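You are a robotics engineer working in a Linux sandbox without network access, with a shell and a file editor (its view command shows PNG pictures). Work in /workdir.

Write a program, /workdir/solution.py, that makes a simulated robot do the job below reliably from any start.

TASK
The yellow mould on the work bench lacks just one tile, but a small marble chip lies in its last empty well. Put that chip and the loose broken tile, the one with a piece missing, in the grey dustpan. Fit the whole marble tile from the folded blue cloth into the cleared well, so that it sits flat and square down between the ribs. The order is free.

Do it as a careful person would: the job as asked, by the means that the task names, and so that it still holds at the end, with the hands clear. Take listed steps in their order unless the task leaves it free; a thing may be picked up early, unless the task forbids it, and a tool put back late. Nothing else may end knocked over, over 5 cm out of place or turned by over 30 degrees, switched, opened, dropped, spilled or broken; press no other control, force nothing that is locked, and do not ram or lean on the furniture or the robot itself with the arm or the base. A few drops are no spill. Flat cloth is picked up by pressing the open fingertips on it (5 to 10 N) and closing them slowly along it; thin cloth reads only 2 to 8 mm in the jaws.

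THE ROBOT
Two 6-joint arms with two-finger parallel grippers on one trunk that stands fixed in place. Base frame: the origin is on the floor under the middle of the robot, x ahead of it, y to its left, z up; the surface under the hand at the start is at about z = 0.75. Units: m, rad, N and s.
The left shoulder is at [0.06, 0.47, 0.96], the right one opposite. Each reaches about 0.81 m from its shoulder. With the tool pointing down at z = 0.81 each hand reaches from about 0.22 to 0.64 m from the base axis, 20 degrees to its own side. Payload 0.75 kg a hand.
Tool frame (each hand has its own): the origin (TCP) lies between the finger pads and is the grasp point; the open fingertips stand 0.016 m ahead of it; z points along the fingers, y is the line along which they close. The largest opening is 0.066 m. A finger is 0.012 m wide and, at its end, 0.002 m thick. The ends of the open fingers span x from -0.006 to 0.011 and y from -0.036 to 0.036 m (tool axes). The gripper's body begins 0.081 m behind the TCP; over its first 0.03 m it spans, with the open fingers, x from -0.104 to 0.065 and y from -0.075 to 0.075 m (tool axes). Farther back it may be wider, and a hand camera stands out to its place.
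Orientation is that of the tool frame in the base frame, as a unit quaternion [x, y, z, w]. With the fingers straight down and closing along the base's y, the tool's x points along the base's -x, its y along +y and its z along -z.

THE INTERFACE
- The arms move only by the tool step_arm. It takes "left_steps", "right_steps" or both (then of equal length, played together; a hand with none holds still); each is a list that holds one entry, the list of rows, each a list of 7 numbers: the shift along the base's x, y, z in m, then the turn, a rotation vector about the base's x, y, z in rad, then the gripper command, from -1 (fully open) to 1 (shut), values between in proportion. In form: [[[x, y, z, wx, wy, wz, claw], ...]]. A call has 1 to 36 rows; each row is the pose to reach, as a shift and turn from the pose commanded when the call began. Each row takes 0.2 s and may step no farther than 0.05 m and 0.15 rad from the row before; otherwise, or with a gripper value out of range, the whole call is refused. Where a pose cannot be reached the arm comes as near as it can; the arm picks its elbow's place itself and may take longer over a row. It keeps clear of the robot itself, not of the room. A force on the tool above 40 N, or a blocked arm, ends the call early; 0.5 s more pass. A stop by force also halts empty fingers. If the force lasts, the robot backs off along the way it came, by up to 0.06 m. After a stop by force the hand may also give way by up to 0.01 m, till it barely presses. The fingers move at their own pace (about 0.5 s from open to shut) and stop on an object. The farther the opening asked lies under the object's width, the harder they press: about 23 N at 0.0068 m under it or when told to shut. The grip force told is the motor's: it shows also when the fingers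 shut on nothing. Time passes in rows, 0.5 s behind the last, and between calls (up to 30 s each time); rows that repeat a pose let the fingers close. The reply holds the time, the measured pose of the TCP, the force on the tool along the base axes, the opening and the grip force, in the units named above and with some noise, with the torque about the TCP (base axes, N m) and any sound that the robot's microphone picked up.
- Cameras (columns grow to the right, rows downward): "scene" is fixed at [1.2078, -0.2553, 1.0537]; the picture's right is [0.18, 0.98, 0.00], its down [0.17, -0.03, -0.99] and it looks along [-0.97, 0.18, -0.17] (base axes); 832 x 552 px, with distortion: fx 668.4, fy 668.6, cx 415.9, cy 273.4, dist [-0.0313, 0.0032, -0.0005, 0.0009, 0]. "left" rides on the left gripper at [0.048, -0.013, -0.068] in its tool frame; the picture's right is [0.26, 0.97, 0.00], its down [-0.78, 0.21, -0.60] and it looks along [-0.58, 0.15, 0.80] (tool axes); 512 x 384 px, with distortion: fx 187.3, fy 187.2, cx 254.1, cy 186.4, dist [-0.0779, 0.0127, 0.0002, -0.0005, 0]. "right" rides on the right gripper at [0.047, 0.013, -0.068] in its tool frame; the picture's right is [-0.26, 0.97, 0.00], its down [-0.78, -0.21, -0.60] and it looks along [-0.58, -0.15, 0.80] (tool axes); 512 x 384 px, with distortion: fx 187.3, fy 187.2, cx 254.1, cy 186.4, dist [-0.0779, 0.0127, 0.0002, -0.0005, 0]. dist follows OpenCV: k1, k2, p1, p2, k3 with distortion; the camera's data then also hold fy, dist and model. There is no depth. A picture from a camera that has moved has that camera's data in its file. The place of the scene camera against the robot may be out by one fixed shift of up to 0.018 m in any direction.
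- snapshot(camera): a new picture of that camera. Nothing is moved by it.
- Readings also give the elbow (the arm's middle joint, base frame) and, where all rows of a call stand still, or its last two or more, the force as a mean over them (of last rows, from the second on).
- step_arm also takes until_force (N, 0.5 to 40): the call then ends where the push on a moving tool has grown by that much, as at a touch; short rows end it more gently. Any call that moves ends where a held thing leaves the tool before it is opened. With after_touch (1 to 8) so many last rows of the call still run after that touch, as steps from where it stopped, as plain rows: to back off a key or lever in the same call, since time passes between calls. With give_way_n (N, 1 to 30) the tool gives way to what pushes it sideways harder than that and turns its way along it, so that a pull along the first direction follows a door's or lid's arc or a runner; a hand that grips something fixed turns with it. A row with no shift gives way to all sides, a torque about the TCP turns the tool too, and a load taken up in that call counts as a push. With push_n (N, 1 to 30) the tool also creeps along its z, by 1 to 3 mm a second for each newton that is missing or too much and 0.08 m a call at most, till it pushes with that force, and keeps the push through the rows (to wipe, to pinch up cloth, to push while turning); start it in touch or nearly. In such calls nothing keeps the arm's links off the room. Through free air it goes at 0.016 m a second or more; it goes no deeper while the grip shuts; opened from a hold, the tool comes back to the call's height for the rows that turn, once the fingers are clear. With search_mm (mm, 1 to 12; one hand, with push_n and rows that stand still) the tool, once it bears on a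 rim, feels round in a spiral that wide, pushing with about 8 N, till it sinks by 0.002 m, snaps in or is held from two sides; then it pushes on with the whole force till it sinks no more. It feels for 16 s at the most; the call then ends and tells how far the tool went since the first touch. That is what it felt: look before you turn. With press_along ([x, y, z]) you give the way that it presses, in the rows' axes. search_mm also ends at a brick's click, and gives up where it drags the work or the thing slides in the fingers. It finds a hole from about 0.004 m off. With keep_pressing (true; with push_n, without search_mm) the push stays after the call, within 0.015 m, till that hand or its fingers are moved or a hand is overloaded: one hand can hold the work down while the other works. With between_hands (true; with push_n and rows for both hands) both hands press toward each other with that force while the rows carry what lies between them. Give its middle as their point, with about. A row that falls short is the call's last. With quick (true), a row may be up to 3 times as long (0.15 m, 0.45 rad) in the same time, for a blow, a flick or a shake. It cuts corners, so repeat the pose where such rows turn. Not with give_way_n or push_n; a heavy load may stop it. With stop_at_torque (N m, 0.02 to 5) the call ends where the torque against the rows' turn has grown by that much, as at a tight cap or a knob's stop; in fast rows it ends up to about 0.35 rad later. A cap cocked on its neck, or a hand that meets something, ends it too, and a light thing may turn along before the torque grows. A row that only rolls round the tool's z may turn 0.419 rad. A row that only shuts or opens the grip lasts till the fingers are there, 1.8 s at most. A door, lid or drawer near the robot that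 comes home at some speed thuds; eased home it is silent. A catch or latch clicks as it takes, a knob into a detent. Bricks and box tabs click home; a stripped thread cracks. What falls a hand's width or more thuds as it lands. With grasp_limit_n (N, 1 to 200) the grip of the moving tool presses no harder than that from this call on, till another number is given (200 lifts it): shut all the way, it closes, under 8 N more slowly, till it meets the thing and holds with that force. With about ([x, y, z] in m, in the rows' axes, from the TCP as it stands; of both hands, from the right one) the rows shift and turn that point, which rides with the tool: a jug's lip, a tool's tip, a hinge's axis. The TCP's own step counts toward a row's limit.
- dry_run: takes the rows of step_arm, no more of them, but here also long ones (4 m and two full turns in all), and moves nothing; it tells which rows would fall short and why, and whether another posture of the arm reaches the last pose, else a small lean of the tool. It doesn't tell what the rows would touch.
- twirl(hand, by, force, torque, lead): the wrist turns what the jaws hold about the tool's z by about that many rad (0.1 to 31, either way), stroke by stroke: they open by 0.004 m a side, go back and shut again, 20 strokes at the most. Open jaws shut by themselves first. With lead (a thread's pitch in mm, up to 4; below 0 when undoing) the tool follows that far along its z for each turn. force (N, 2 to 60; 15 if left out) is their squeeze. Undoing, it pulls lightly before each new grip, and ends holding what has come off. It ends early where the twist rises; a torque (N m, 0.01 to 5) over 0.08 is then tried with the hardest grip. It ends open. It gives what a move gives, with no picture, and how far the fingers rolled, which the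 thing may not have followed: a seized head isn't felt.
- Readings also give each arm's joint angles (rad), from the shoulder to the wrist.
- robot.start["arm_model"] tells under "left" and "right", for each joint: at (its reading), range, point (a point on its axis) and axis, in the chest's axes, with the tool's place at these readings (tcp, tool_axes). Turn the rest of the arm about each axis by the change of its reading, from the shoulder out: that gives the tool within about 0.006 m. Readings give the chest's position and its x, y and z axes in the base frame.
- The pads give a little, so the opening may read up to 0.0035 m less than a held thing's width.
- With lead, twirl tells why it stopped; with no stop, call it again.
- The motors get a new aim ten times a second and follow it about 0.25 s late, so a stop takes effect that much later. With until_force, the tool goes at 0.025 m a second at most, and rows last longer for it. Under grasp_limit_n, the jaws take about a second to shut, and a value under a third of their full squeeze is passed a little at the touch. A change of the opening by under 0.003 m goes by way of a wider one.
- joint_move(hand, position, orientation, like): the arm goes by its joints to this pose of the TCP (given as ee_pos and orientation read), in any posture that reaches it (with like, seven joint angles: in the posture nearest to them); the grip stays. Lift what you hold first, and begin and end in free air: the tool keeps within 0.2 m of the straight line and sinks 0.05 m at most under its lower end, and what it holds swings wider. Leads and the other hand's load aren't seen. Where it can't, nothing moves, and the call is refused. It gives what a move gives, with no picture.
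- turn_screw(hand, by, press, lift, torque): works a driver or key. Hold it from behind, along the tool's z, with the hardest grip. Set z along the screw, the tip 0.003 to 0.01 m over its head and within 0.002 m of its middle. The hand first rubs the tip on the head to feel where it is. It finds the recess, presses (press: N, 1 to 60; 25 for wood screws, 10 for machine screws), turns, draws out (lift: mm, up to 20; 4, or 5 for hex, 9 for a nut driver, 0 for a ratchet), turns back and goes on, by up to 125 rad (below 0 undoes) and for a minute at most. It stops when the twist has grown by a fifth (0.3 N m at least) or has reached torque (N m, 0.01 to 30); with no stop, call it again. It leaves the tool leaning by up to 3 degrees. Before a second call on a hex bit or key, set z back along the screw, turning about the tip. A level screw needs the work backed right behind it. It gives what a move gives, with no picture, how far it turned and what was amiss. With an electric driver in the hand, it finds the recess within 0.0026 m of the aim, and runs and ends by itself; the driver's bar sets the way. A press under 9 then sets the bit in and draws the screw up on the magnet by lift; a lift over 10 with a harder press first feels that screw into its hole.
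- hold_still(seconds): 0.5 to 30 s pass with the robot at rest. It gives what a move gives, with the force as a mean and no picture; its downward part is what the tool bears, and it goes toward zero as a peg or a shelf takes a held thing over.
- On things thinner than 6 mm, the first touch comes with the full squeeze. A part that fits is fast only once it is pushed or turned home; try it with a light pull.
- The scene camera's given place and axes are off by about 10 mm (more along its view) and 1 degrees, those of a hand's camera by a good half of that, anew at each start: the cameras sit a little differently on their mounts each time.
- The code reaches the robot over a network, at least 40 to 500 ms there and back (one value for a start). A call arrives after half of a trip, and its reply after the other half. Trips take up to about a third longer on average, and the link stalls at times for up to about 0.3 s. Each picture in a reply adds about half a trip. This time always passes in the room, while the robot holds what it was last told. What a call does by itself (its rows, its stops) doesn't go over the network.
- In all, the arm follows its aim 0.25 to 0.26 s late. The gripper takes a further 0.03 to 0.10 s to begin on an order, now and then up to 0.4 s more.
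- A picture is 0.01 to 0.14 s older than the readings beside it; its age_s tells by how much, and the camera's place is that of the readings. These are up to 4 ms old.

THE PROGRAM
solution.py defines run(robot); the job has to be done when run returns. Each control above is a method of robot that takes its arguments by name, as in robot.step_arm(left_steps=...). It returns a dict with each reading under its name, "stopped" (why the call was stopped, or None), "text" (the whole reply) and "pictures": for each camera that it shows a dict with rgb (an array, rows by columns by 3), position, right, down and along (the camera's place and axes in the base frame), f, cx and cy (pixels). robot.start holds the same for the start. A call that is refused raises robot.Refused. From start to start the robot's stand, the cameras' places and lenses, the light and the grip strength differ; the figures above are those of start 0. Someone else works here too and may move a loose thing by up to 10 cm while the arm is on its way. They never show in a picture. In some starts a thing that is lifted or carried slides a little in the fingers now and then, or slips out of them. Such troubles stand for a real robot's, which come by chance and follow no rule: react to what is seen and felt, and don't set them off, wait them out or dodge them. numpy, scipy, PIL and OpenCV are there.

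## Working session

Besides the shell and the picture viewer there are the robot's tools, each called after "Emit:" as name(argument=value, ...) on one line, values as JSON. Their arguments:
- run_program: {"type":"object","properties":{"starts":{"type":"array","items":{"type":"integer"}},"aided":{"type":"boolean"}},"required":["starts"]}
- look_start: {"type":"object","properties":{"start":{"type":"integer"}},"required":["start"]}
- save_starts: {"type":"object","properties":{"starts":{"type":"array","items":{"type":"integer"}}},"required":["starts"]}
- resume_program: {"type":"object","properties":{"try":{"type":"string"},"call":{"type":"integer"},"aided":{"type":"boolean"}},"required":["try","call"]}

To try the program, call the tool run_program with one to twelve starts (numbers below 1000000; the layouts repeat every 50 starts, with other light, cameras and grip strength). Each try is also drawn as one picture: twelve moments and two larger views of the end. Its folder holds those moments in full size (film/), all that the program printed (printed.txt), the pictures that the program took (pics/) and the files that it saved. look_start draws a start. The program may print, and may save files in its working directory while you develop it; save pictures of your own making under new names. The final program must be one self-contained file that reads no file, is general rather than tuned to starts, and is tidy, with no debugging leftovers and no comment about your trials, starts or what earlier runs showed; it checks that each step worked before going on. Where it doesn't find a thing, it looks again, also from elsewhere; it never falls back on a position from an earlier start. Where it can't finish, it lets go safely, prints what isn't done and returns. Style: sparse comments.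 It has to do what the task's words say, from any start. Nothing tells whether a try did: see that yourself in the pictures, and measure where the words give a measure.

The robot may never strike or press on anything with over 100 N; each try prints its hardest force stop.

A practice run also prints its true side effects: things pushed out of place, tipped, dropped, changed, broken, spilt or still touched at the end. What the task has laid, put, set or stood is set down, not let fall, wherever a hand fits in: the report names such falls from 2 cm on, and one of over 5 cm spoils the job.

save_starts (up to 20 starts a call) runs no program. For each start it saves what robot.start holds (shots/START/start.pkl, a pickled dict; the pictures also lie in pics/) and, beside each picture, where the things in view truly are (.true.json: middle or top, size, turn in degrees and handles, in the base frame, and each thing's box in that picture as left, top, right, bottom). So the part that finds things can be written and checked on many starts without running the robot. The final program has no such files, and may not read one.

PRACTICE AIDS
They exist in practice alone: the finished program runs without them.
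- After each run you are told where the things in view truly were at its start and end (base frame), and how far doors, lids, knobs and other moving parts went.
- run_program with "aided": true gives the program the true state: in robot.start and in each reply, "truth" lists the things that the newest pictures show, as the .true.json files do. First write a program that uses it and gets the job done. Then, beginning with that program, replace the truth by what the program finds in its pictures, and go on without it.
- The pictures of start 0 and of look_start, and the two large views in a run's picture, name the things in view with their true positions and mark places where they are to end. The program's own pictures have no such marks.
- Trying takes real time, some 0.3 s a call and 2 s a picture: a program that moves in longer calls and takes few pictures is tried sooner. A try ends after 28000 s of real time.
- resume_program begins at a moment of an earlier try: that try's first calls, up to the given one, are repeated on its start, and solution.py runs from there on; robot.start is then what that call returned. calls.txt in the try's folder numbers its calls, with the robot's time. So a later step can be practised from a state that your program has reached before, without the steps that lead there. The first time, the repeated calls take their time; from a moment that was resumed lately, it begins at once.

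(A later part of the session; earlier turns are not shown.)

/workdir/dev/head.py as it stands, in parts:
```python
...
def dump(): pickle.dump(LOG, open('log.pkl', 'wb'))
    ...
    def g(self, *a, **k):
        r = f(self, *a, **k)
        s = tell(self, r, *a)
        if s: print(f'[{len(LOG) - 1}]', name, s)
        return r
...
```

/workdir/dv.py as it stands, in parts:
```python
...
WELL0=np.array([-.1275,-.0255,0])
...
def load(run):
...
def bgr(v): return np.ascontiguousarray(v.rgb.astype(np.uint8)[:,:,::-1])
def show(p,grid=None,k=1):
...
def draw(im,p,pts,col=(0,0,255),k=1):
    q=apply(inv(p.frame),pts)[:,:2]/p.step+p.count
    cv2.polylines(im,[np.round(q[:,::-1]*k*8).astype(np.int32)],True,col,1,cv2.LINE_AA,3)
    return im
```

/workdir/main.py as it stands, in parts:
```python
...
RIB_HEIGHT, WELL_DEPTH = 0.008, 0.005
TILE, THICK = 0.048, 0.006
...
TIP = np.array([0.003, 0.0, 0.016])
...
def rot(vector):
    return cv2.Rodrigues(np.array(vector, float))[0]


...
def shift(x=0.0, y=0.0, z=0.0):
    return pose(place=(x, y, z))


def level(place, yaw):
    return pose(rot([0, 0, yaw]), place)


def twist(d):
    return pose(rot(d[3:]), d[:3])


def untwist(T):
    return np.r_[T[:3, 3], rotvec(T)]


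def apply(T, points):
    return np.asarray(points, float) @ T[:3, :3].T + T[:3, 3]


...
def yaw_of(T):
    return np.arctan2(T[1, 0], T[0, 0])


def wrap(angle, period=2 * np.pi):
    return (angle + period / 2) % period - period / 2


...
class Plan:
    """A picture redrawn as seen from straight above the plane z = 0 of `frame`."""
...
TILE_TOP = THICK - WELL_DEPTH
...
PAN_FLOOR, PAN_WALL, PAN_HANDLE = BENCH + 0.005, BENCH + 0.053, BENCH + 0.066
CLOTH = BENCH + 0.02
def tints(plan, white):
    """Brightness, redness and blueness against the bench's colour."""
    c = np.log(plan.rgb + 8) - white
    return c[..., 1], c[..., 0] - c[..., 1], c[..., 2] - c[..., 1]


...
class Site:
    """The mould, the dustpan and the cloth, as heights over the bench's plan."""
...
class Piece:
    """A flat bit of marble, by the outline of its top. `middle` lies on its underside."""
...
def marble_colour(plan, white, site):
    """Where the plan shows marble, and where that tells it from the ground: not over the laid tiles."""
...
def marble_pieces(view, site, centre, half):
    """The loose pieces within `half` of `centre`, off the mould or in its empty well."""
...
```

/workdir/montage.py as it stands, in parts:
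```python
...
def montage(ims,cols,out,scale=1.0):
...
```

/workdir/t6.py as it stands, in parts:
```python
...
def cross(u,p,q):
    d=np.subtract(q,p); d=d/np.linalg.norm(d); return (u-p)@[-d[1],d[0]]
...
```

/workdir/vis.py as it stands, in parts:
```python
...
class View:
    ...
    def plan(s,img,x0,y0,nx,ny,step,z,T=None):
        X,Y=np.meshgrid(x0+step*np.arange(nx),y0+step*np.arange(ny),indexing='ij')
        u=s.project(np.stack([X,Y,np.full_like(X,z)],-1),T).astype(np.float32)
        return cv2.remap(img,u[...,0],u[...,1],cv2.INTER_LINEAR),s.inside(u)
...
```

```bash
cd /workdir && python3 - <<'EOF'
import json,glob
seen={}
for f in glob.glob('shots/5/pics/*.true.json'):
    for t in json.load(open(f))['things']:
        if t['name']!='marble tile': seen[(t['name'],str(t.get('middle',t.get('top'))))]=t
for k,t in seen.items(): print(t)
EOF
head -60 runs/021_start21/printed.txt; echo; head -30 runs/021_start23/printed.txt
```

```text
{'name': 'broken tile', 'centre': [0.345, 0.175, 0.753], 'size': [0.048, 0.048, 0.006], 'yaw': -90.0, 'tilt': 0, 'foot_top_z': [0.75, 0.756], 'box': [274, 82, 308, 120]}
{'name': 'dustpan', 'top': [0.47, 0.28, 0.755], 'size': [0.143, 0.202], 'yaw': 0.0}
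{'name': 'marble chip', 'centre': [0.377, -0.032, 0.755], 'size': [0.016, 0.01, 0.005], 'yaw': -90.0, 'tilt': 0, 'foot_top_z': [0.753, 0.758], 'box': [152, 88, 163, 97]}
{'name': 'first row third well', 'top': [0.377, -0.032, 0.753], 'size': [0.049, 0.049], 'yaw': 90.0}
drops {'broken tile': [('s', 57), ('s', 62)], 'chip': [('s', 60), ('s', 32)], 'tile': [('y', -356), ('y', -141), ('y', -62)]}
[7] locate broken tile [-163.9  185.7   -8. ] 1430 False tilt [0. 0.]
[9] pick broken tile w 46.6
   DROPPED at [-171.8  140.    11.1]
broken tile: injected drop
   at [-171.8  140.    11.1] w 58.8
[12] locate broken tile [-161.4  150.4   -0. ] 1430 True tilt [0. 0.]
broken tile: the broken tile is not in the jaws
   at [-158.8  145.5   26.9] w 51.1
[25] locate broken tile [-56.6 120.8   1. ] 1430 True tilt [0. 0.]
broken tile: the broken tile is not in the jaws
   at [-59.7 121.9  26.1] w 52.5
[38] locate broken tile [ 25.  139.2   1. ] 1430 True tilt [0. 0.]
broken tile: the broken tile is not in the jaws
   at [ 35.  131.5  26.8] w 47.7
[51] locate broken tile [112.2  82.4   1. ] 1430 True tilt [0. 0.]
broken tile: the fingers don't fit round the broken tile
   at [-11.1  16.6 144.3] w 65.9
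broken tile: the broken tile is not to be seen
   at [ 93.5 306.6 160.2] w 65.9
[69] locate broken tile [135.4 139.2   1. ] 1430 True tilt [0. 0.]
broken tile: the fingers don't fit round the broken tile
   at [ 90.7 308.8 163.6] w 65.9
[79] locate broken tile [ 79.4 114.4   1. ] 1430 True tilt [0. 0.]
broken tile: the broken tile is not in the jaws
   at [ 71.2 120.1  30. ] w 41.8
[91] locate broken tile [139.4 120.8   1. ] 1430 True tilt [0. 0.]
broken tile: the fingers don't fit round the broken tile
   at [ 65.1 335.  165.4] w 65.9
[101] locate broken tile [133. 140.   1.] 1430 True tilt [0. 0.]
broken tile: the fingers don't fit round the broken tile
   at [115.3 338.6 158.3] w 65.9
[112] locate broken tile [ 25.8 139.2   1. ] 1430 True tilt [0. 0.]
broken tile: the broken tile is not in the jaws
   at [ 34.6 131.4  27.2] w 47.7
[128] locate broken tile [ 33.  145.6   1. ] 1430 True tilt [0. 0.]
broken tile: the broken tile is not in the jaws
   at [ 38.6 129.   32.5] w 43.7
[132] locate chip [-127.3  -25.    -5. ] 54 False tilt [0. 0.]
[135] pick chip w 5.2
   DROPPED at [-94.   14.4  11.8]
chip: injected drop
   at [-94.   14.4  11.8] w 17.4
[137] locate chip [-102.8   22.4    1. ] 59 True tilt [0. 0.]
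[139] pick chip w 5.9
   DROPPED at [-92.9  30.4  14.5]
chip: injected drop
   at [-92.9  30.4  14.5] w 17.8
[141] locate chip [-92.1  34.4   1. ] 59 True tilt [0. 0.]
[145] pick chip w 6.7
[148] locate chip [-37.7 246.   -3. ] 50 False tilt [0. 0.]
[156] locate tile [-104.9 -403.9   12. ] 2358 False tilt [0. 0.]
[157] pick tile w 47.0
   DROPPED at [-111.4 -354.2   20.1]
tile: injected drop
   at [-111.4 -354.2   20.1] w 58.8
[158] find [  18.6 -315.5    7.8] yaw 0.6 tilt [-0.3 26. ]
[158] locate tile [-108.9 -343.7    2.5] 2304 False tilt [-0.3 26. ]
[159] find [  17.8 -315.4    7.6] yaw 0.5 tilt [-0.2 26.1]
[159] find [  17.8 -315.4    7.6] yaw 0.5 tilt [-0.2 26.1]

drops {'broken tile': [('s', 44), ('s', 125)], 'chip': [('s', 109), ('s', 200)], 'tile': [('y', -354), ('y', -142), ('y', -53)]}
[7] locate broken tile [-163.9  185.6   -8. ] 1455 False tilt [0. 0.]
[8] pick broken tile w 47.3
   DROPPED at [-174.3  156.8   12.3]
broken tile: injected drop
   at [-174.3  156.8   12.3] w 59.3
[12] locate broken tile [-169.6  163.7   -8. ] 1412 False tilt [0. 0.]
broken tile: the broken tile is no longer where it was
   at [-178.2  160.1   17.3] w 66.0
[17] locate broken tile [-169.7  163.8   -8. ] 1410 False tilt [0. 0.]
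broken tile: the broken tile is no longer where it was
   at [-178.2  157.7   17.2] w 66.0
[22] locate broken tile [-169.7  163.9   -8. ] 1413 False tilt [0. 0.]
broken tile: the broken tile is no longer where it was
   at [-177.6  157.7   16.6] w 66.0
[27] locate broken tile [-169.8  163.6   -8. ] 1425 False tilt [0. 0.]
broken tile: the broken tile is no longer where it was
   at [-178.9  159.5   17.8] w 66.0
[32] locate broken tile [-169.5  163.9   -8. ] 1413 False tilt [0. 0.]
broken tile: the broken tile is no longer where it was
   at [-178.6  158.7   16.5] w 66.0
[37] locate broken tile [-169.7  163.9   -8. ] 1415 False tilt [0. 0.]
broken tile: the broken tile is no longer where it was
   at [-179.2  160.    15.1] w 66.0
[42] locate broken tile [-169.7  164.    -8. ] 1405 False tilt [0. 0.]
broken tile: the broken tile is no longer where it was
   at [-178.2  159.1   15.2] w 66.0
[47] locate broken tile [-169.6  163.7   -8. ] 1416 False tilt [0. 0.]
broken tile: the broken tile is no longer where it was
   at [-178.2  158.6   17.1] w 66.0
```

View /workdir/runs/021_start23/film.png

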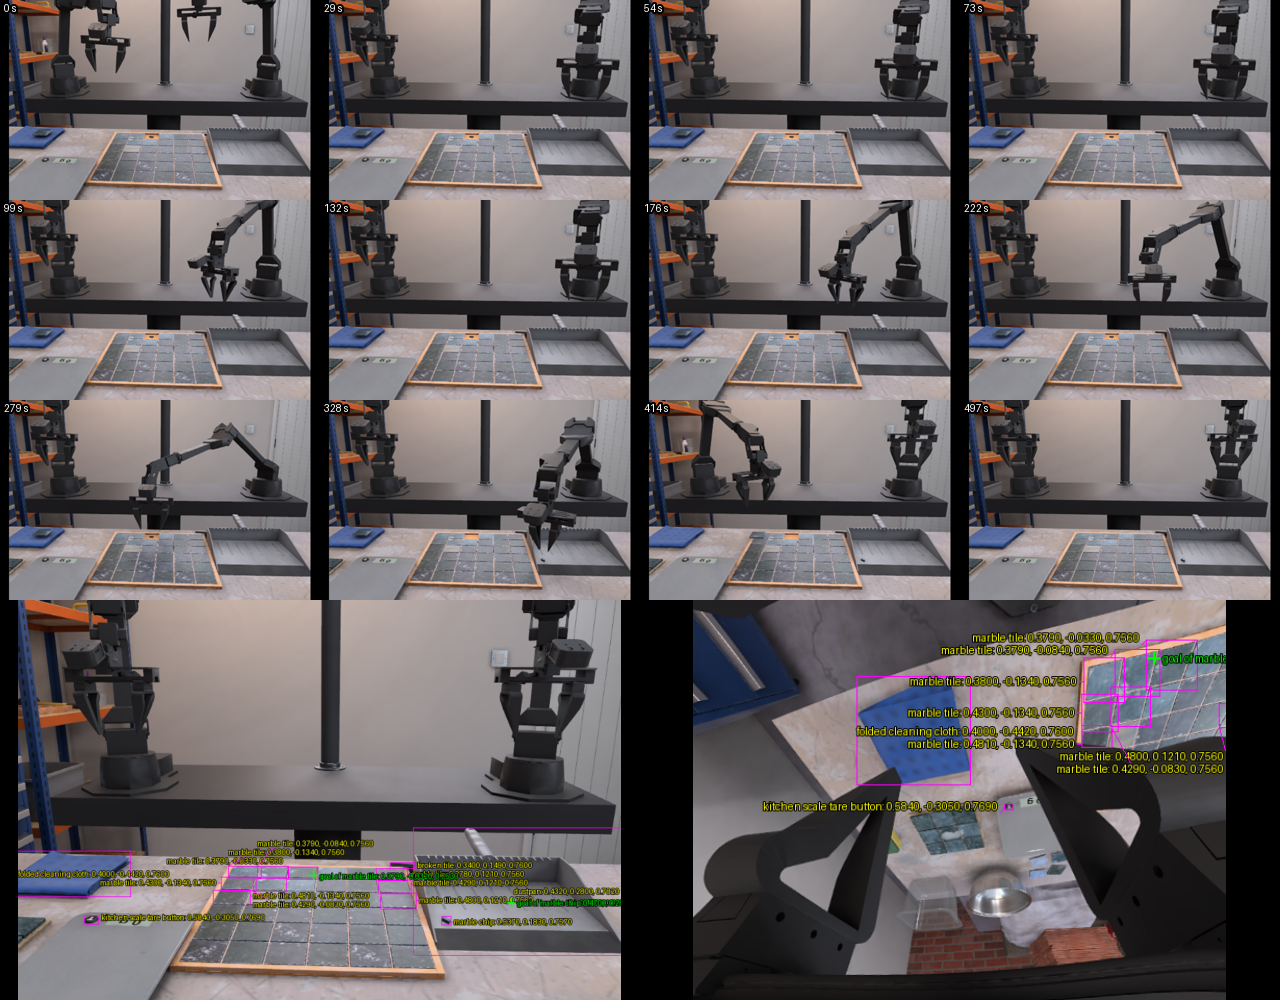

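```bash
cd /workdir && cat montage.py && cat t30.py | head -30 && python3 - <<'EOF'
from dv import *
V=load('021_start21')
for i in range(9,17):
    v=V[i]
    t=[x for x in (v.truth or []) if x['name']=='broken tile']
    w=[x for x in (v.truth or []) if 'well' in x['name']]
    print(i, apply(v.tool,TIP)*1000, t, w[0]['top'] if w else None)
ims=[cv2.resize(bgr(V[i]),None,fx=1.2,fy=1.2) for i in (9,12,13,14)]
cv2.imwrite('tmp/a.png',np.vstack([np.hstack(ims[:2]),np.hstack(ims[2:])]))
EOF
```

```text
import sys,cv2,numpy as np
def montage(ims,cols,out,scale=1.0):
    ims=[cv2.resize(i,None,fx=scale,fy=scale,interpolation=cv2.INTER_AREA if scale<1 else cv2.INTER_CUBIC) if scale!=1 else i for i in ims]
    h=max(i.shape[0] for i in ims); w=max(i.shape[1] for i in ims)
    rows=(len(ims)+cols-1)//cols
    M=np.zeros((rows*h,cols*w,3),np.uint8)
    for k,i in enumerate(ims):
        if i.ndim==2: i=cv2.cvtColor(i,cv2.COLOR_GRAY2BGR)
        r,c=divmod(k,cols); M[r*h:r*h+i.shape[0],c*w:c*w+i.shape[1]]=i
    cv2.imwrite(out,M)
from dv import *
def find_changed(view, before, site, piece, near, dbg=None):
    """The piece, if it has come to lie on the mould near there since the same view was taken `before`."""
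    step = 0.0008
    now, then = (Plan(v, shift(near[0], near[1], TILE_TOP + THICK / 2), 0.11, step) for v in (view, before))
    seen = now.seen & then.seen
    if seen.mean() < 0.2:
        return None
    new, old = (cv2.GaussianBlur(np.log(plan.rgb + 20), (0, 0), 1.2) for plan in (now, then))
    change = new - old - np.median((new - old)[seen], 0)
    noise = 0.02 + 0.5 * norm(np.gradient(old.mean(2)), axis=0)
    shade = np.clip(change.mean(2), -0.3, 0)
    other = np.clip(norm(change - shade[..., None], axis=2) / noise / 4, 0, 1)
    marble, telling = marble_colour(now, view.white, site)
    evidence = np.where(telling, marble, other - (1 - other) * np.clip(-shade / noise / 4, 0, 1)) * seen
    evidence = evidence.astype(np.float32)
    outline = piece.outline - piece.middle
    size = int(norm(outline, axis=1).max() / step) + 8
    tries = []
    for yaw in np.radians(np.arange(0, 360, 5)):
        inside = np.zeros((2 * size + 1,) * 2, np.uint8)
        cv2.fillPoly(inside, [np.round(8 * (outline @ rot([0, 0, -yaw]) / step + size)[:, 1::-1]).astype(np.int32)], 1, shift=3)
        ring = cv2.dilate(inside, cv2.getStructuringElement(cv2.MORPH_ELLIPSE, (11, 11))) - inside
        score = cv2.filter2D(evidence, -1, (inside / inside.sum() - ring / ring.sum()).astype(np.float32))
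        score *= (np.abs(now.points[..., :2]).max(-1) < INNER + RIM + 0.02) & seen
        tries.append((score.max(), yaw, now.points.reshape(-1, 3)[score.argmax()]))
    score, yaw, middle = max(tries, key=lambda t: t[0])
    middle[2] = site.ground(middle)
    out=Piece(apply(level(middle, yaw), outline), stands_out=False)
    if dbg is not None: dbg.update(now=now,evidence=evidence,score=score)
9 [-171.6  181.8   15.6] [{'name': 'broken tile', 'centre': [0.395, 0.175, 0.753], 'size': [0.048, 0.048, 0.006], 'yaw': -90.0, 'tilt': 0, 'foot_top_z': [0.75, 0.756]}] [0.427, -0.032, 0.753]
10 [ -6.  291.9 166.8] [{'name': 'broken tile', 'centre': [0.395, 0.134, 0.762], 'size': [0.048, 0.048, 0.006], 'yaw': -89.0, 'tilt': 22, 'foot_top_z': [0.75, 0.774]}] [0.427, -0.032, 0.753]
11 [-171.4  138.1  109.2] [{'name': 'broken tile', 'centre': [0.395, 0.134, 0.762], 'size': [0.048, 0.048, 0.006], 'yaw': -89.0, 'tilt': 22, 'foot_top_z': [0.75, 0.774]}] [0.427, -0.032, 0.753]
12 [-113.2  107.4  107. ] [{'name': 'broken tile', 'centre': [0.395, 0.134, 0.762], 'size': [0.048, 0.048, 0.006], 'yaw': -89.0, 'tilt': 22, 'foot_top_z': [0.75, 0.774]}] [0.427, -0.032, 0.753]
13 [-161.8  145.7   24.9] [{'name': 'broken tile', 'centre': [0.395, 0.134, 0.762], 'size': [0.048, 0.048, 0.006], 'yaw': -89.0, 'tilt': 22, 'foot_top_z': [0.75, 0.774]}] [0.427, -0.032, 0.753]
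14 [ -8.  292.9 165.9] [{'name': 'broken tile', 'centre': [0.339, -0.096, 0.003], 'size': [0.048, 0.048, 0.006], 'yaw': 4.0, 'tilt': 180, 'foot_top_z': [0.0, 0.006]}] [0.43, -0.032, 0.753]
15 [-115.8  108.6  105.9] [{'name': 'broken tile', 'centre': [0.339, -0.096, 0.003], 'size': [0.048, 0.048, 0.006], 'yaw': 4.0, 'tilt': 180, 'foot_top_z': [0.0, 0.006]}] [0.43, -0.032, 0.753]
16 [-147.7  197.7  134.6] [{'name': 'broken tile', 'centre': [0.339, -0.096, 0.003], 'size': [0.048, 0.048, 0.006], 'yaw': 4.0, 'tilt': 180, 'foot_top_z': [0.0, 0.006]}] [0.43, -0.032, 0.753]
```

View /workdir/tmp/a.png

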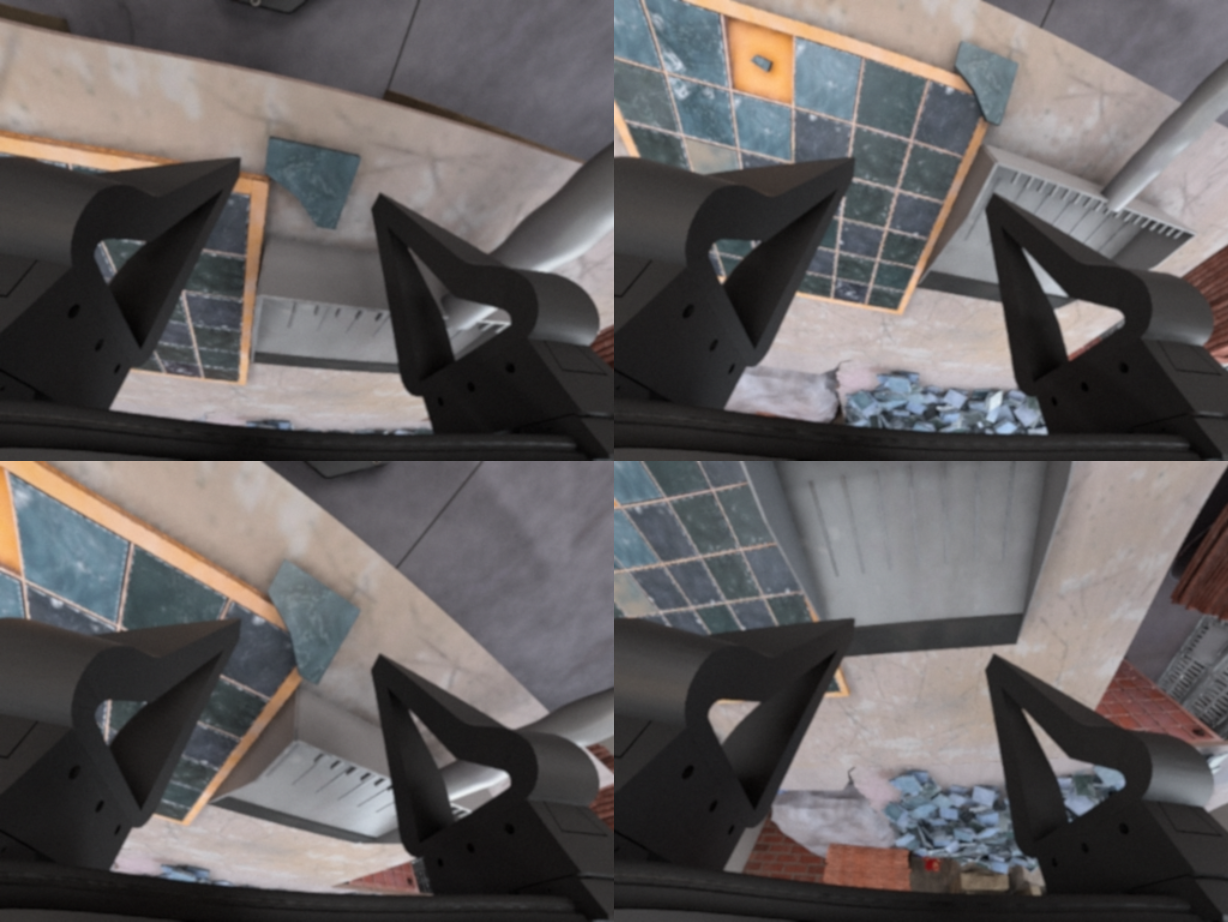

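```bash
cd /workdir && ls runs | tr '\n' ' '; python3 - <<'EOF'
import pickle,glob,numpy as np
for f in sorted(glob.glob('runs/*/log.pkl')):
    try: L=pickle.load(open(f,'rb'))
    except Exception as e: print(f,'ERR'); continue
    last={}
    out=[]
    for i,e in enumerate(L):
        if not isinstance(e,dict): continue
        for t in e.get('truth') or []:
            if t['name'] in('broken tile','marble chip'):
                c=np.array(t['centre']); n=t['name'][:8]
                if n in last and np.linalg.norm(c-last[n])>0.004: out.append(f"{i}:{n[:1]}{np.round((c-last[n])*1000).astype(int).tolist()}t{t['tilt']}")
                last[n]=c
    if out: print(f[5:-8],len(L),' '.join(out).replace(', ',','))
EOF
```

```text
002_start1 003_start0 004_start0 004_start1 004_start2 004_start3 005_start0 005_start1 006_start0 006_start4 007_start0 007_start3 008_start0 008_start3 009_start0 009_start1 010_start0 010_start1 011_start2 011_start3 012_start2 013_start2 014_start3 015_start2 016_start2 016_start3 016_start4 016_start5 017_start2 018_start4 018_start6 018_start7 019_start10 019_start11 019_start12 019_start13 019_start8 019_start9 020_start14 020_start15 020_start16 020_start17 020_start18 020_start19 021_start20 021_start21 021_start22 021_start23 011_start2 26 10:b[-1,1,17]t0 11:b[147,118,-4]t4 12:b[1,0,-9]t0 17:m[2,-2,20]t1 18:m[95,270,-6]t7 19:m[0,-1,-13]t0
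011_start3 27 10:b[-1,0,18]t0 11:b[146,119,-4]t3 12:b[0,1,-10]t0 18:m[1,-1,18]t2 19:m[105,259,-3]t24 20:m[-1,1,-14]t0
018_start4 46 10:b[68,-72,45]t0 11:b[0,0,-36]t0 14:b[52,-8,8]t0 15:b[-1,1,-8]t0 18:b[63,13,15]t1 19:b[-1,0,-15]t0 23:b[-38,189,-5]t0 26:m[34,33,18]t3 27:m[-1,2,-12]t0 30:m[38,46,10]t2 31:m[0,1,-10]t0 34:m[15,23,11]t1 35:m[0,1,-11]t0 38:m[49,29,8]t0 39:m[-1,1,-8]t0 42:m[14,19,11]t1 43:m[1,0,-11]t0
018_start6 19 9:b[58,-59,53]t1 10:b[0,0,-44]t0 13:b[51,-16,8]t1 14:b[0,1,-8]t0 18:b[94,7,20]t5
018_start7 43 9:b[57,-58,63]t1 10:b[-1,-1,-54]t0 13:b[73,-17,21]t1 14:b[0,1,-21]t0 17:b[62,13,10]t0 18:b[1,0,-10]t0 21:b[-36,179,-5]t0 23:m[37,37,18]t0 24:m[0,2,-12]t0 27:m[14,33,10]t1 28:m[-1,1,-10]t0 31:m[40,18,9]t1 32:m[0,1,-9]t0 35:m[36,30,9]t1 36:m[0,1,-9]t0 39:m[16,26,10]t3 40:m[0,-1,-10]t0
019_start10 30 9:b[143,121,9]t12 10:b[0,0,-5]t0 15:m[103,265,17]t31 16:m[-2,0,-16]t0
019_start11 35 9:b[145,123,16]t0 10:b[-1,1,-12]t0 17:m[103,263,17]t14 18:m[-1,-1,-16]t0
019_start12 42 10:b[-35,-13,0]t0 12:b[33,44,0]t0 13:b[10,13,0]t0 16:b[-11,-10,0]t0 19:b[124,106,16]t1 20:b[0,1,-12]t0 26:m[96,267,17]t33 27:m[-3,0,-16]t0
019_start13 34 10:b[145,126,16]t0 11:b[-2,0,-12]t0 16:m[102,263,14]t0 17:m[0,0,-13]t0
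019_start8 34 9:b[145,119,13]t0 10:b[1,1,-9]t0 16:m[101,264,11]t4 17:m[0,0,-10]t0
019_start9 34 9:b[147,117,14]t3 10:b[-1,1,-10]t0 16:m[98,264,17]t8 17:m[-2,0,-16]t0
020_start14 32 9:b[146,118,13]t5 10:b[0,1,-9]t0 16:m[104,263,13]t3 17:m[0,-1,-12]t0
020_start15 31 9:b[146,122,14]t1 10:b[0,0,-10]t0 16:m[96,268,14]t20 17:m[-2,0,-13]t0
020_start16 31 9:b[143,119,13]t5 10:b[1,1,-9]t0 16:m[101,268,16]t29 17:m[-3,1,-15]t0
020_start17 34 9:b[144,124,14]t0 10:b[0,-2,-10]t0 16:m[98,262,13]t15 17:m[-1,-2,-12]t0
020_start18 35 9:b[145,122,14]t3 10:b[0,1,-10]t0 16:m[94,267,15]t33 17:m[-3,1,-14]t0
020_start19 30 9:b[146,124,16]t1 10:b[-2,-1,-12]t0 15:m[105,259,13]t0 16:m[-1,0,-12]t0
021_start20 54 9:b[-3,-40,8]t19 13:b[28,-40,1]t0 18:b[121,203,7]t0 19:b[0,0,-12]t0 24:m[17,15,0]t0
021_start21 173 10:b[0,-41,9]t22 14:b[-56,-230,-759]t180 27:m[4,0,0]t0 136:m[24,48,6]t0 140:m[11,11,0]t0 146:m[58,211,10]t22 147:m[0,0,-15]t0
021_start22 81 10:b[-5,-30,7]t18 58:m[85,101,6]t0 61:m[70,117,-4]t0
021_start23 94 9:b[-5,-26,7]t19 68:m[62,92,6]t180 71:m[98,123,-4]t180
```

```bash
cd /workdir && cp -r src src_v2 && cat > t40.py <<'EOF'
from dv import *
import sys
def truth_of(v,name,well):
    for t in v.truth or []:
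        if t['name']==name: return np.array(t['centre'])-well+WELL0-[0,0,WELL_DEPTH],t['yaw'],t['tilt']
def well_of(V):
    for v in V:
        for t in v.truth or []:
            if 'well' in t['name']: return np.array(t['top'])
def site0():
    s=Site(WELL0); s.pan=level([-.035,.287,PAN_FLOOR],0); s.cloth=(level([-.105,-.432,CLOTH],0),np.array([.152,.152])); return s
if __name__=='__main__':
    ims=[]
    for run in ['018_start4','018_start7','019_start12','019_start9','020_start15','020_start17','021_start20','021_start21','021_start22','021_start23','019_start10','020_start19']:
        V=load(run); well=well_of(V)
        ref=[v for v in V[:11] if v.side=='left' and apply(v.tool,TIP)[2]<0.03 and apply(v.tool,TIP)[1]>0.16][0]
        p=[p for p in marble_pieces(ref,site0(),np.array([-.164,.186,0]),0.06) if p.kind=='broken tile'][0]
        pl=Plan(ref,shift(*p.box[:3,3]),0.035,0.00035)
        im=show(pl); g=cv2.cvtColor(im,cv2.COLOR_BGR2GRAY); m=np.median(g[80:120,60:100])
        im=np.clip((im.astype(float)-m)*3+128,0,255).astype(np.uint8)
        ims.append(draw(im,pl,p.outline))
    montage(ims,6,'tmp/a.png')
EOF
python3 t40.py
```

```text
(no output)
```

View /workdir/tmp/a.png

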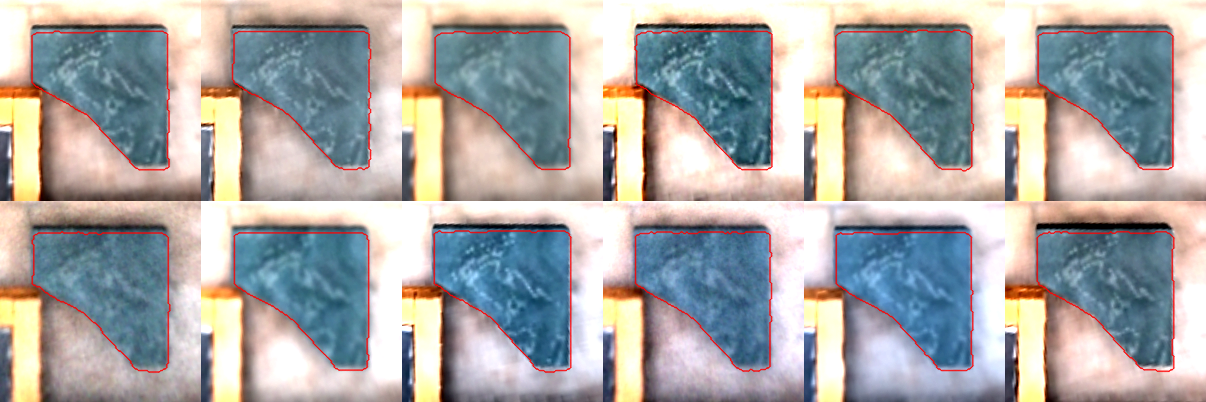

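```bash
cd /workdir && cat > t41.py <<'EOF'
from t40 import *
class Evidence(Plan):
    """How much each spot near there looks like loose marble: by its colour, or on the laid tiles by a change."""
    def __init__(self, view, before, site, near):
        frame = shift(near[0], near[1], TILE_TOP + THICK / 2)
        super().__init__(view, frame, 0.11, 0.0008)
        self.eye = view.T[:3, 3]
        self.rgb = cv2.GaussianBlur(self.rgb, (0, 0), 0.8)
        marble, telling = marble_colour(self, view.white, site)
        self.score = marble.astype(np.float32)
        then = Plan(before or view, frame, 0.11, self.step)
        both = self.seen & then.seen
        if before and both.any():
            new, old = (cv2.GaussianBlur(np.log(plan.rgb + 20), (0, 0), s) for plan, s in ((self, 0.9), (then, 1.2)))
            change = new - old - np.median((new - old)[both], 0)
            clear = 0.08 + 2 * norm(np.gradient(old.mean(2)), axis=0)
            shade = np.clip(change.mean(2), -0.3, 0)
            other = np.minimum(norm(change - shade[..., None], axis=2) / clear, 1)
            self.score = np.where(telling, marble, other - (1 - other) * np.minimum(-shade / clear, 1)).astype(np.float32)
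            self.seen &= telling | both
        else:
            self.seen &= telling
        self.score *= self.seen

def cases():
    out=[]
    for run in ['018_start4','018_start6','018_start7','021_start20','021_start21','021_start22','021_start23']:
        V=load(run); well=well_of(V)
        L=[(i,v) for i,v in enumerate(V) if v.side=='left']
        survey=[v for i,v in L[:6]]
        ref=[v for v in V[:11] if v.side=='left' and apply(v.tool,TIP)[2]<0.03 and apply(v.tool,TIP)[1]>0.16][0]
        shapes={'broken tile':[p for p in marble_pieces(ref,site0(),np.array([-.164,.186,0]),0.06) if p.kind=='broken tile'][0]}
        shapes['marble chip']=[p for v in survey for p in marble_pieces(v,site0(),WELL0,0.03) if p.kind=='chip'][-1]
        for name in shapes:
            groups={}
            for i,v in L[6:]:
                t=truth_of(v,name,well)
                if t is None or t[0][2]<-0.1 or t[0][2]>0.012 or v.width<0.06: continue
                b=min(survey,key=lambda s:norm(untwist(inv(s.T)@v.T)*[1,1,1,.2,.2,.2]))
                b=b if norm(untwist(inv(b.T)@v.T)*[1,1,1,.2,.2,.2])<0.012 else None
                groups.setdefault(tuple(np.round(t[0]*200)),[]).append((i,v,b,t))
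            for g in groups.values():
                t=g[0][3]
                if np.abs(t[0][:2]).max()<0.172 and norm((t[0]-WELL0)[:2])>0.03:
                    seen=[];use=[]
                    for i,v,b,_ in g:
                        if b is not None and not any(b is s for s in seen): seen.append(b); use.append((i,v,b))
                    if use: out.append((run,name,shapes[name],t,use))
    return out
if __name__=='__main__':
    C=cases(); ims=[]
    for run,name,shape,t,use in C:
        print(run,name,t[0]*1000,t[1:],[i for i,_,_ in use])
        if name=='broken tile' and run.startswith('021'):
            for i,v,b in use[:3]:
                e=Evidence(v,b,site0(),t[0])
                ims+= [show(e)[60:-60,60:-60],(np.clip(e.score*100+128,0,255)*e.seen).astype(np.uint8)[60:-60,60:-60]]
    montage(ims,8,'tmp/a.png')
    pickle.dump(C,open('tmp/cases.pkl','wb'))
EOF
python3 t41.py
```

```text
018_start4 broken tile [-91.5 109.5   4. ] (-106.0, 0) [11, 12]
018_start4 broken tile [-40.5 102.5   4. ] (-100.0, 0) [15, 16]
018_start4 broken tile [ 21.5 115.5   4. ] (-103.0, 0) [19, 20]
018_start4 marble chip [-93.5   9.5   3. ] (-82.0, 0) [27, 28]
018_start4 marble chip [-55.5  56.5   3. ] (-77.0, 0) [31, 32]
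018_start4 marble chip [-40.5  80.5   3. ] (-77.0, 0) [35, 36]
018_start4 marble chip [  7.5 110.5   3. ] (-71.0, 0) [39, 40]
018_start4 marble chip [ 22.5 129.5   3. ] (-66.0, 0) [43, 44]
018_start6 broken tile [-101.5  122.5    4. ] (-100.0, 0) [10, 11]
018_start6 broken tile [-50.5 107.5   4. ] (-95.0, 0) [14, 15]
018_start7 broken tile [-104.5  122.5    4. ] (-101.0, 0) [10, 11]
018_start7 broken tile [-31.5 106.5   4. ] (-92.0, 0) [14, 15]
018_start7 broken tile [ 31.5 119.5   4. ] (-85.0, 0) [18, 19]
018_start7 marble chip [-89.5  13.5   3. ] (-88.0, 0) [24, 25]
018_start7 marble chip [-76.5  47.5   3. ] (-80.0, 0) [28, 29]
018_start7 marble chip [-36.5  66.5   3. ] (-80.0, 0) [32, 33]
018_start7 marble chip [-0.5 97.5  3. ] (-71.0, 0) [36, 37]
018_start7 marble chip [ 15.5 122.5   3. ] (-74.0, 0) [40, 41]
021_start20 broken tile [-162.5  141.5    3. ] (-91.0, 19) [11]
021_start20 broken tile [-134.5  101.5    4. ] (-94.0, 0) [14, 15, 16]
021_start21 broken tile [-159.5  140.5    4. ] (-89.0, 22) [12]
021_start21 marble chip [-96.5  23.5   3. ] (-29.0, 0) [137]
021_start21 marble chip [-85.5  34.5   3. ] (-66.0, 0) [141]
021_start22 broken tile [-164.5  151.5    2. ] (-90.0, 18) [12, 13, 59]
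021_start22 marble chip [-42.5  75.5   3. ] (-78.0, 0) [59]
021_start23 broken tile [-164.5  155.5    2. ] (-91.0, 19) [11, 12, 65]
021_start23 marble chip [-65.5  66.5   3. ] (45.0, 180) [69]
```

View /workdir/tmp/a.png

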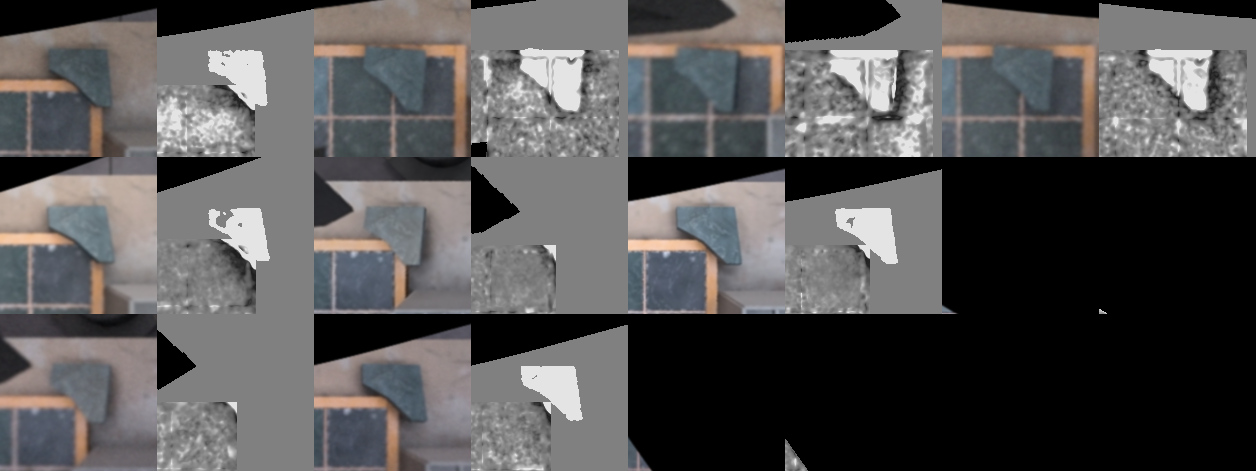

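```bash
cd /workdir && cat > t42.py <<'EOF'
from t40 import *
class Evidence(Plan):
    """How much each spot near there looks like loose marble: by its colour, or by a change since `before`."""

    def __init__(self, view, before, site, near):
        frame = shift(near[0], near[1], TILE_TOP + THICK / 2)
        super().__init__(view, frame, 0.11, 0.0008)
        then = Plan(before, frame, 0.11, self.step)
        self.eye, self.seen = view.T[:3, 3], self.seen & then.seen
        self.rgb, then.rgb = (cv2.GaussianBlur(plan.rgb, (0, 0), 1.2) for plan in (self, then))
        change = np.log((self.rgb + 20) / (then.rgb + 20))
        change -= np.median(change[self.seen], 0) if self.seen.any() else 0
        clear = 0.08 + 2 * norm(np.gradient(np.log(then.rgb + 20).mean(2)), axis=0)
        shade = np.clip(change.mean(2), -0.3, 0)
        other = np.minimum(norm(change - shade[..., None], axis=2) / clear, 1) * (tints(self, view.white)[1] < -0.07)
        marble, telling = marble_colour(self, view.white, site)
        score = np.where(marble & telling, 1, other - (1 - other) * np.minimum(-shade / clear, 1) * ~telling)
        self.score = (score * self.seen).astype(np.float32)

    def at(self, image, points):
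        """The image's values where the rays to the points cross the plan."""
        rays = points - self.eye
        crossing = self.eye + rays * (self.frame[2, 3] - self.eye[2]) / rays[:, 2:]
        return map_coordinates(image, ((crossing - self.frame[:3, 3])[:, :2] / self.step + self.count).T, order=1)


def find_shape(plans, site, shape, dbg=None):
    """Find a piece of that shape, level or aslant. Gives a score, which is over 0.8 for a clear find, and the piece."""
    outline = (shape.outline - shape.middle) @ shape.tilt * [1, 1, 0]
    along = gaussian_filter1d(outline, 3, axis=0, order=1, mode="wrap")
    normals = np.cross(along, [0, 0, 1]) / norm(along, axis=1)[:, None]
    normals *= np.sign((normals * outline).sum())
    step, votes = plans[0].step, sum(plan.score for plan in plans) / np.maximum(sum(plan.seen for plan in plans), 1)
    size = int(norm(outline, axis=1).max() / step) + 8
    guesses = []
    for yaw in np.radians(np.arange(0, 360, 10)):
        corners = (outline @ rot([0, 0, -yaw]) / step + size)[:, 1::-1]
        inside = cv2.fillPoly(np.zeros((2 * size + 1,) * 2, np.uint8), [np.round(corners).astype(np.int32)], 1)
        ring = cv2.dilate(inside, cv2.getStructuringElement(cv2.MORPH_ELLIPSE, (11, 11))) - inside
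        score = cv2.filter2D(votes.astype(np.float32), -1, (inside / inside.sum() - ring / ring.sum()).astype(np.float32))
        guesses.append((score.max(), level(plans[0].points.reshape(-1, 3)[score.argmax()], yaw)))
    slack = 0.3 if shape.kind == "broken tile" else 0.01
    spread = np.array([0.05, 0.05, 0.02, slack * 3, slack * 3, 3])
    blurred = {s: [cv2.GaussianBlur(plan.score, (0, 0), s / step) for plan in plans] for s in (0.002, 0.0008)}
    every = max(1, len(outline) // 60)

    def contrast(T, blur):
        values = []
        edge, outward = apply(T, outline[::every]), normals[::every] @ T[:3, :3].T
        for plan, image in zip(plans, blurred[blur]):
            side_shows = ((plan.eye - edge) * outward).sum(1) > 0
            rim = edge + np.outer(0.5 - side_shows, THICK * T[:3, 2])
            values.append(plan.at(image, rim - 1.5 * blur * outward) - plan.at(image, rim + 1.5 * blur * outward))
        return np.concatenate(values)

    fits = []
    for s0, T in sorted(guesses, key=lambda g: -g[0])[:8]:
        for blur in blurred:
            fit = least_squares(lambda d: np.r_[1.3 - contrast(T @ twist(d), blur), d / spread], np.zeros(6),
                                x_scale=[0.001] * 3 + [0.04] * 3, max_nfev=25)
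            T = T @ twist(fit.x)
        fits.append((contrast(T, blur).mean(), T, s0))
    score, T, s0 = max(fits, key=lambda f: f[0])
    if dbg is not None: dbg.update(T=T, s0=s0, fits=fits)
    return score, Piece(apply(T, outline + [0, 0, THICK / 2]), T[:3, :3] @ rot([0, 0, -yaw_of(T)]))
if __name__=='__main__':
    C=pickle.load(open('tmp/cases.pkl','rb')); ims=[]
    for run,name,shape,t,use in C:
        t0=time.time()
        plans=[Evidence(v,b,site0(),t[0]+[.01,-.01,0]) for i,v,b in use[:3]]
        dbg={}
        s,p=find_shape(plans,site0(),shape,dbg)
        off=rot([0,0,np.radians(t[1]+90)])@((shape.middle-[-.1595,.1815,0])*[1,1,0]) if name=='broken tile' else 0
        print(run,name[:6],len(plans),'s %.2f s0 %.2f'%(s,dbg['s0']),'err',(dbg['T'][:3,3]-t[0]-off)*1000,'yaw %.0f'%np.degrees(wrap(yaw_of(dbg['T'])-np.radians(t[1]+90))),'tilt',np.degrees(p.tilt[:2,2]),t[2],'%.1fs'%(time.time()-t0))
        if name=='broken tile' and run.startswith('021'):
            for e in plans:
                top=p.outline; q=e.eye+(top-e.eye)*(e.frame[2,3]-e.eye[2])/(top-e.eye)[:,2:]
                ims+= [draw(show(e),e,q)[60:-60,60:-60],(np.clip(e.score*100+128,0,255)*e.seen).astype(np.uint8)[60:-60,60:-60]]
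    montage(ims,8,'tmp/a.png')
EOF
python3 t42.py
```

```text
018_start4 broken 2 s 0.67 s0 0.80 err [-2.9 -0.6  3.1] yaw 0 tilt [2.3 1.4] 0 0.9s
018_start4 broken 2 s 0.97 s0 0.85 err [-2.6 -0.8  1.3] yaw 0 tilt [-0.2  3.5] 0 1.0s
018_start4 broken 2 s 0.87 s0 1.02 err [-2.7 -0.   1.6] yaw -1 tilt [ 0.4 -1.6] 0 0.9s
018_start4 marble 2 s 0.95 s0 1.17 err [ 1.9 -2.  -5.1] yaw -29 tilt [-0.5  1.2] 0 1.0s
018_start4 marble 2 s 0.90 s0 1.06 err [-1.5  2.2  1.5] yaw -5 tilt [-1.   0.2] 0 0.6s
018_start4 marble 2 s 1.05 s0 1.08 err [-1.6  2.1  4.4] yaw -2 tilt [0.5 0.3] 0 0.8s
018_start4 marble 2 s 1.00 s0 1.02 err [-1.1  1.6  3.4] yaw -9 tilt [-0.7  0.5] 0 0.8s
018_start4 marble 2 s 1.07 s0 1.04 err [-1.9  1.7  3.4] yaw -6 tilt [-0.6  0.6] 0 0.9s
018_start6 broken 2 s 0.58 s0 0.92 err [-1.   0.1  0.5] yaw 0 tilt [-3.   3.9] 0 0.5s
018_start6 broken 2 s 0.91 s0 1.02 err [-1.7 -0.1  0.6] yaw 0 tilt [ 1.7 -1.5] 0 0.8s
018_start7 broken 2 s 1.06 s0 1.34 err [-0.7  0.6  2.5] yaw 0 tilt [-3.   2.4] 0 0.5s
018_start7 broken 2 s 1.06 s0 1.26 err [-3.1  0.4  3. ] yaw -0 tilt [1.9 2.1] 0 0.7s
018_start7 broken 2 s 0.87 s0 1.08 err [-3.3  1.   1.5] yaw 0 tilt [-5.2  2.2] 0 0.7s
018_start7 marble 2 s 1.10 s0 1.25 err [-0.4  1.   3.7] yaw -2 tilt [-0.3  0.2] 0 1.0s
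018_start7 marble 2 s 0.56 s0 1.26 err [ 1.8  0.7 -5.1] yaw 2 tilt [-0.2  0.2] 0 1.1s
018_start7 marble 2 s 1.02 s0 1.18 err [-1.1  1.   4. ] yaw 1 tilt [0.8 0.1] 0 0.8s
018_start7 marble 2 s 0.84 s0 0.92 err [-0.4  0.2  1.3] yaw 10 tilt [-1.2 -0.7] 0 0.6s
018_start7 marble 2 s 1.02 s0 1.06 err [-3.6  2.   8.9] yaw 3 tilt [0.3 0.4] 0 1.3s
021_start20 broken 1 s 0.64 s0 0.95 err [-0.6  0.8  0.1] yaw 2 tilt [-4.9  2.2] 19 0.6s
021_start20 broken 3 s 0.80 s0 0.64 err [0.4 1.2 1.7] yaw -1 tilt [4.6 1.1] 0 1.1s
021_start21 broken 1 s 0.62 s0 0.88 err [-0.9 -0.3 -0.9] yaw 2 tilt [-13.8   1.6] 22 0.6s
021_start21 marble 1 s 0.65 s0 0.90 err [-6.  -0.9  0.3] yaw -72 tilt [-1.2  0.5] 0 0.7s
021_start21 marble 1 s 1.03 s0 1.33 err [-7.7 -0.4  2.4] yaw 155 tilt [-0.4  0.2] 0 0.7s
021_start22 broken 3 s 0.43 s0 0.73 err [-0.9  0.9 -0.2] yaw 0 tilt [-21.7   0.1] 18 1.2s
021_start22 marble 1 s 1.06 s0 1.17 err [-1.1  1.3  4.8] yaw 172 tilt [-0.1  0.1] 0 0.6s
021_start23 broken 3 s 0.43 s0 0.74 err [-1.5 -0.8 -0.1] yaw -0 tilt [-20.    0.4] 19 0.7s
021_start23 marble 1 s 1.19 s0 1.08 err [-13.2  -1.1  29.5] yaw 28 tilt [0.1 0. ] 180 0.6s
```

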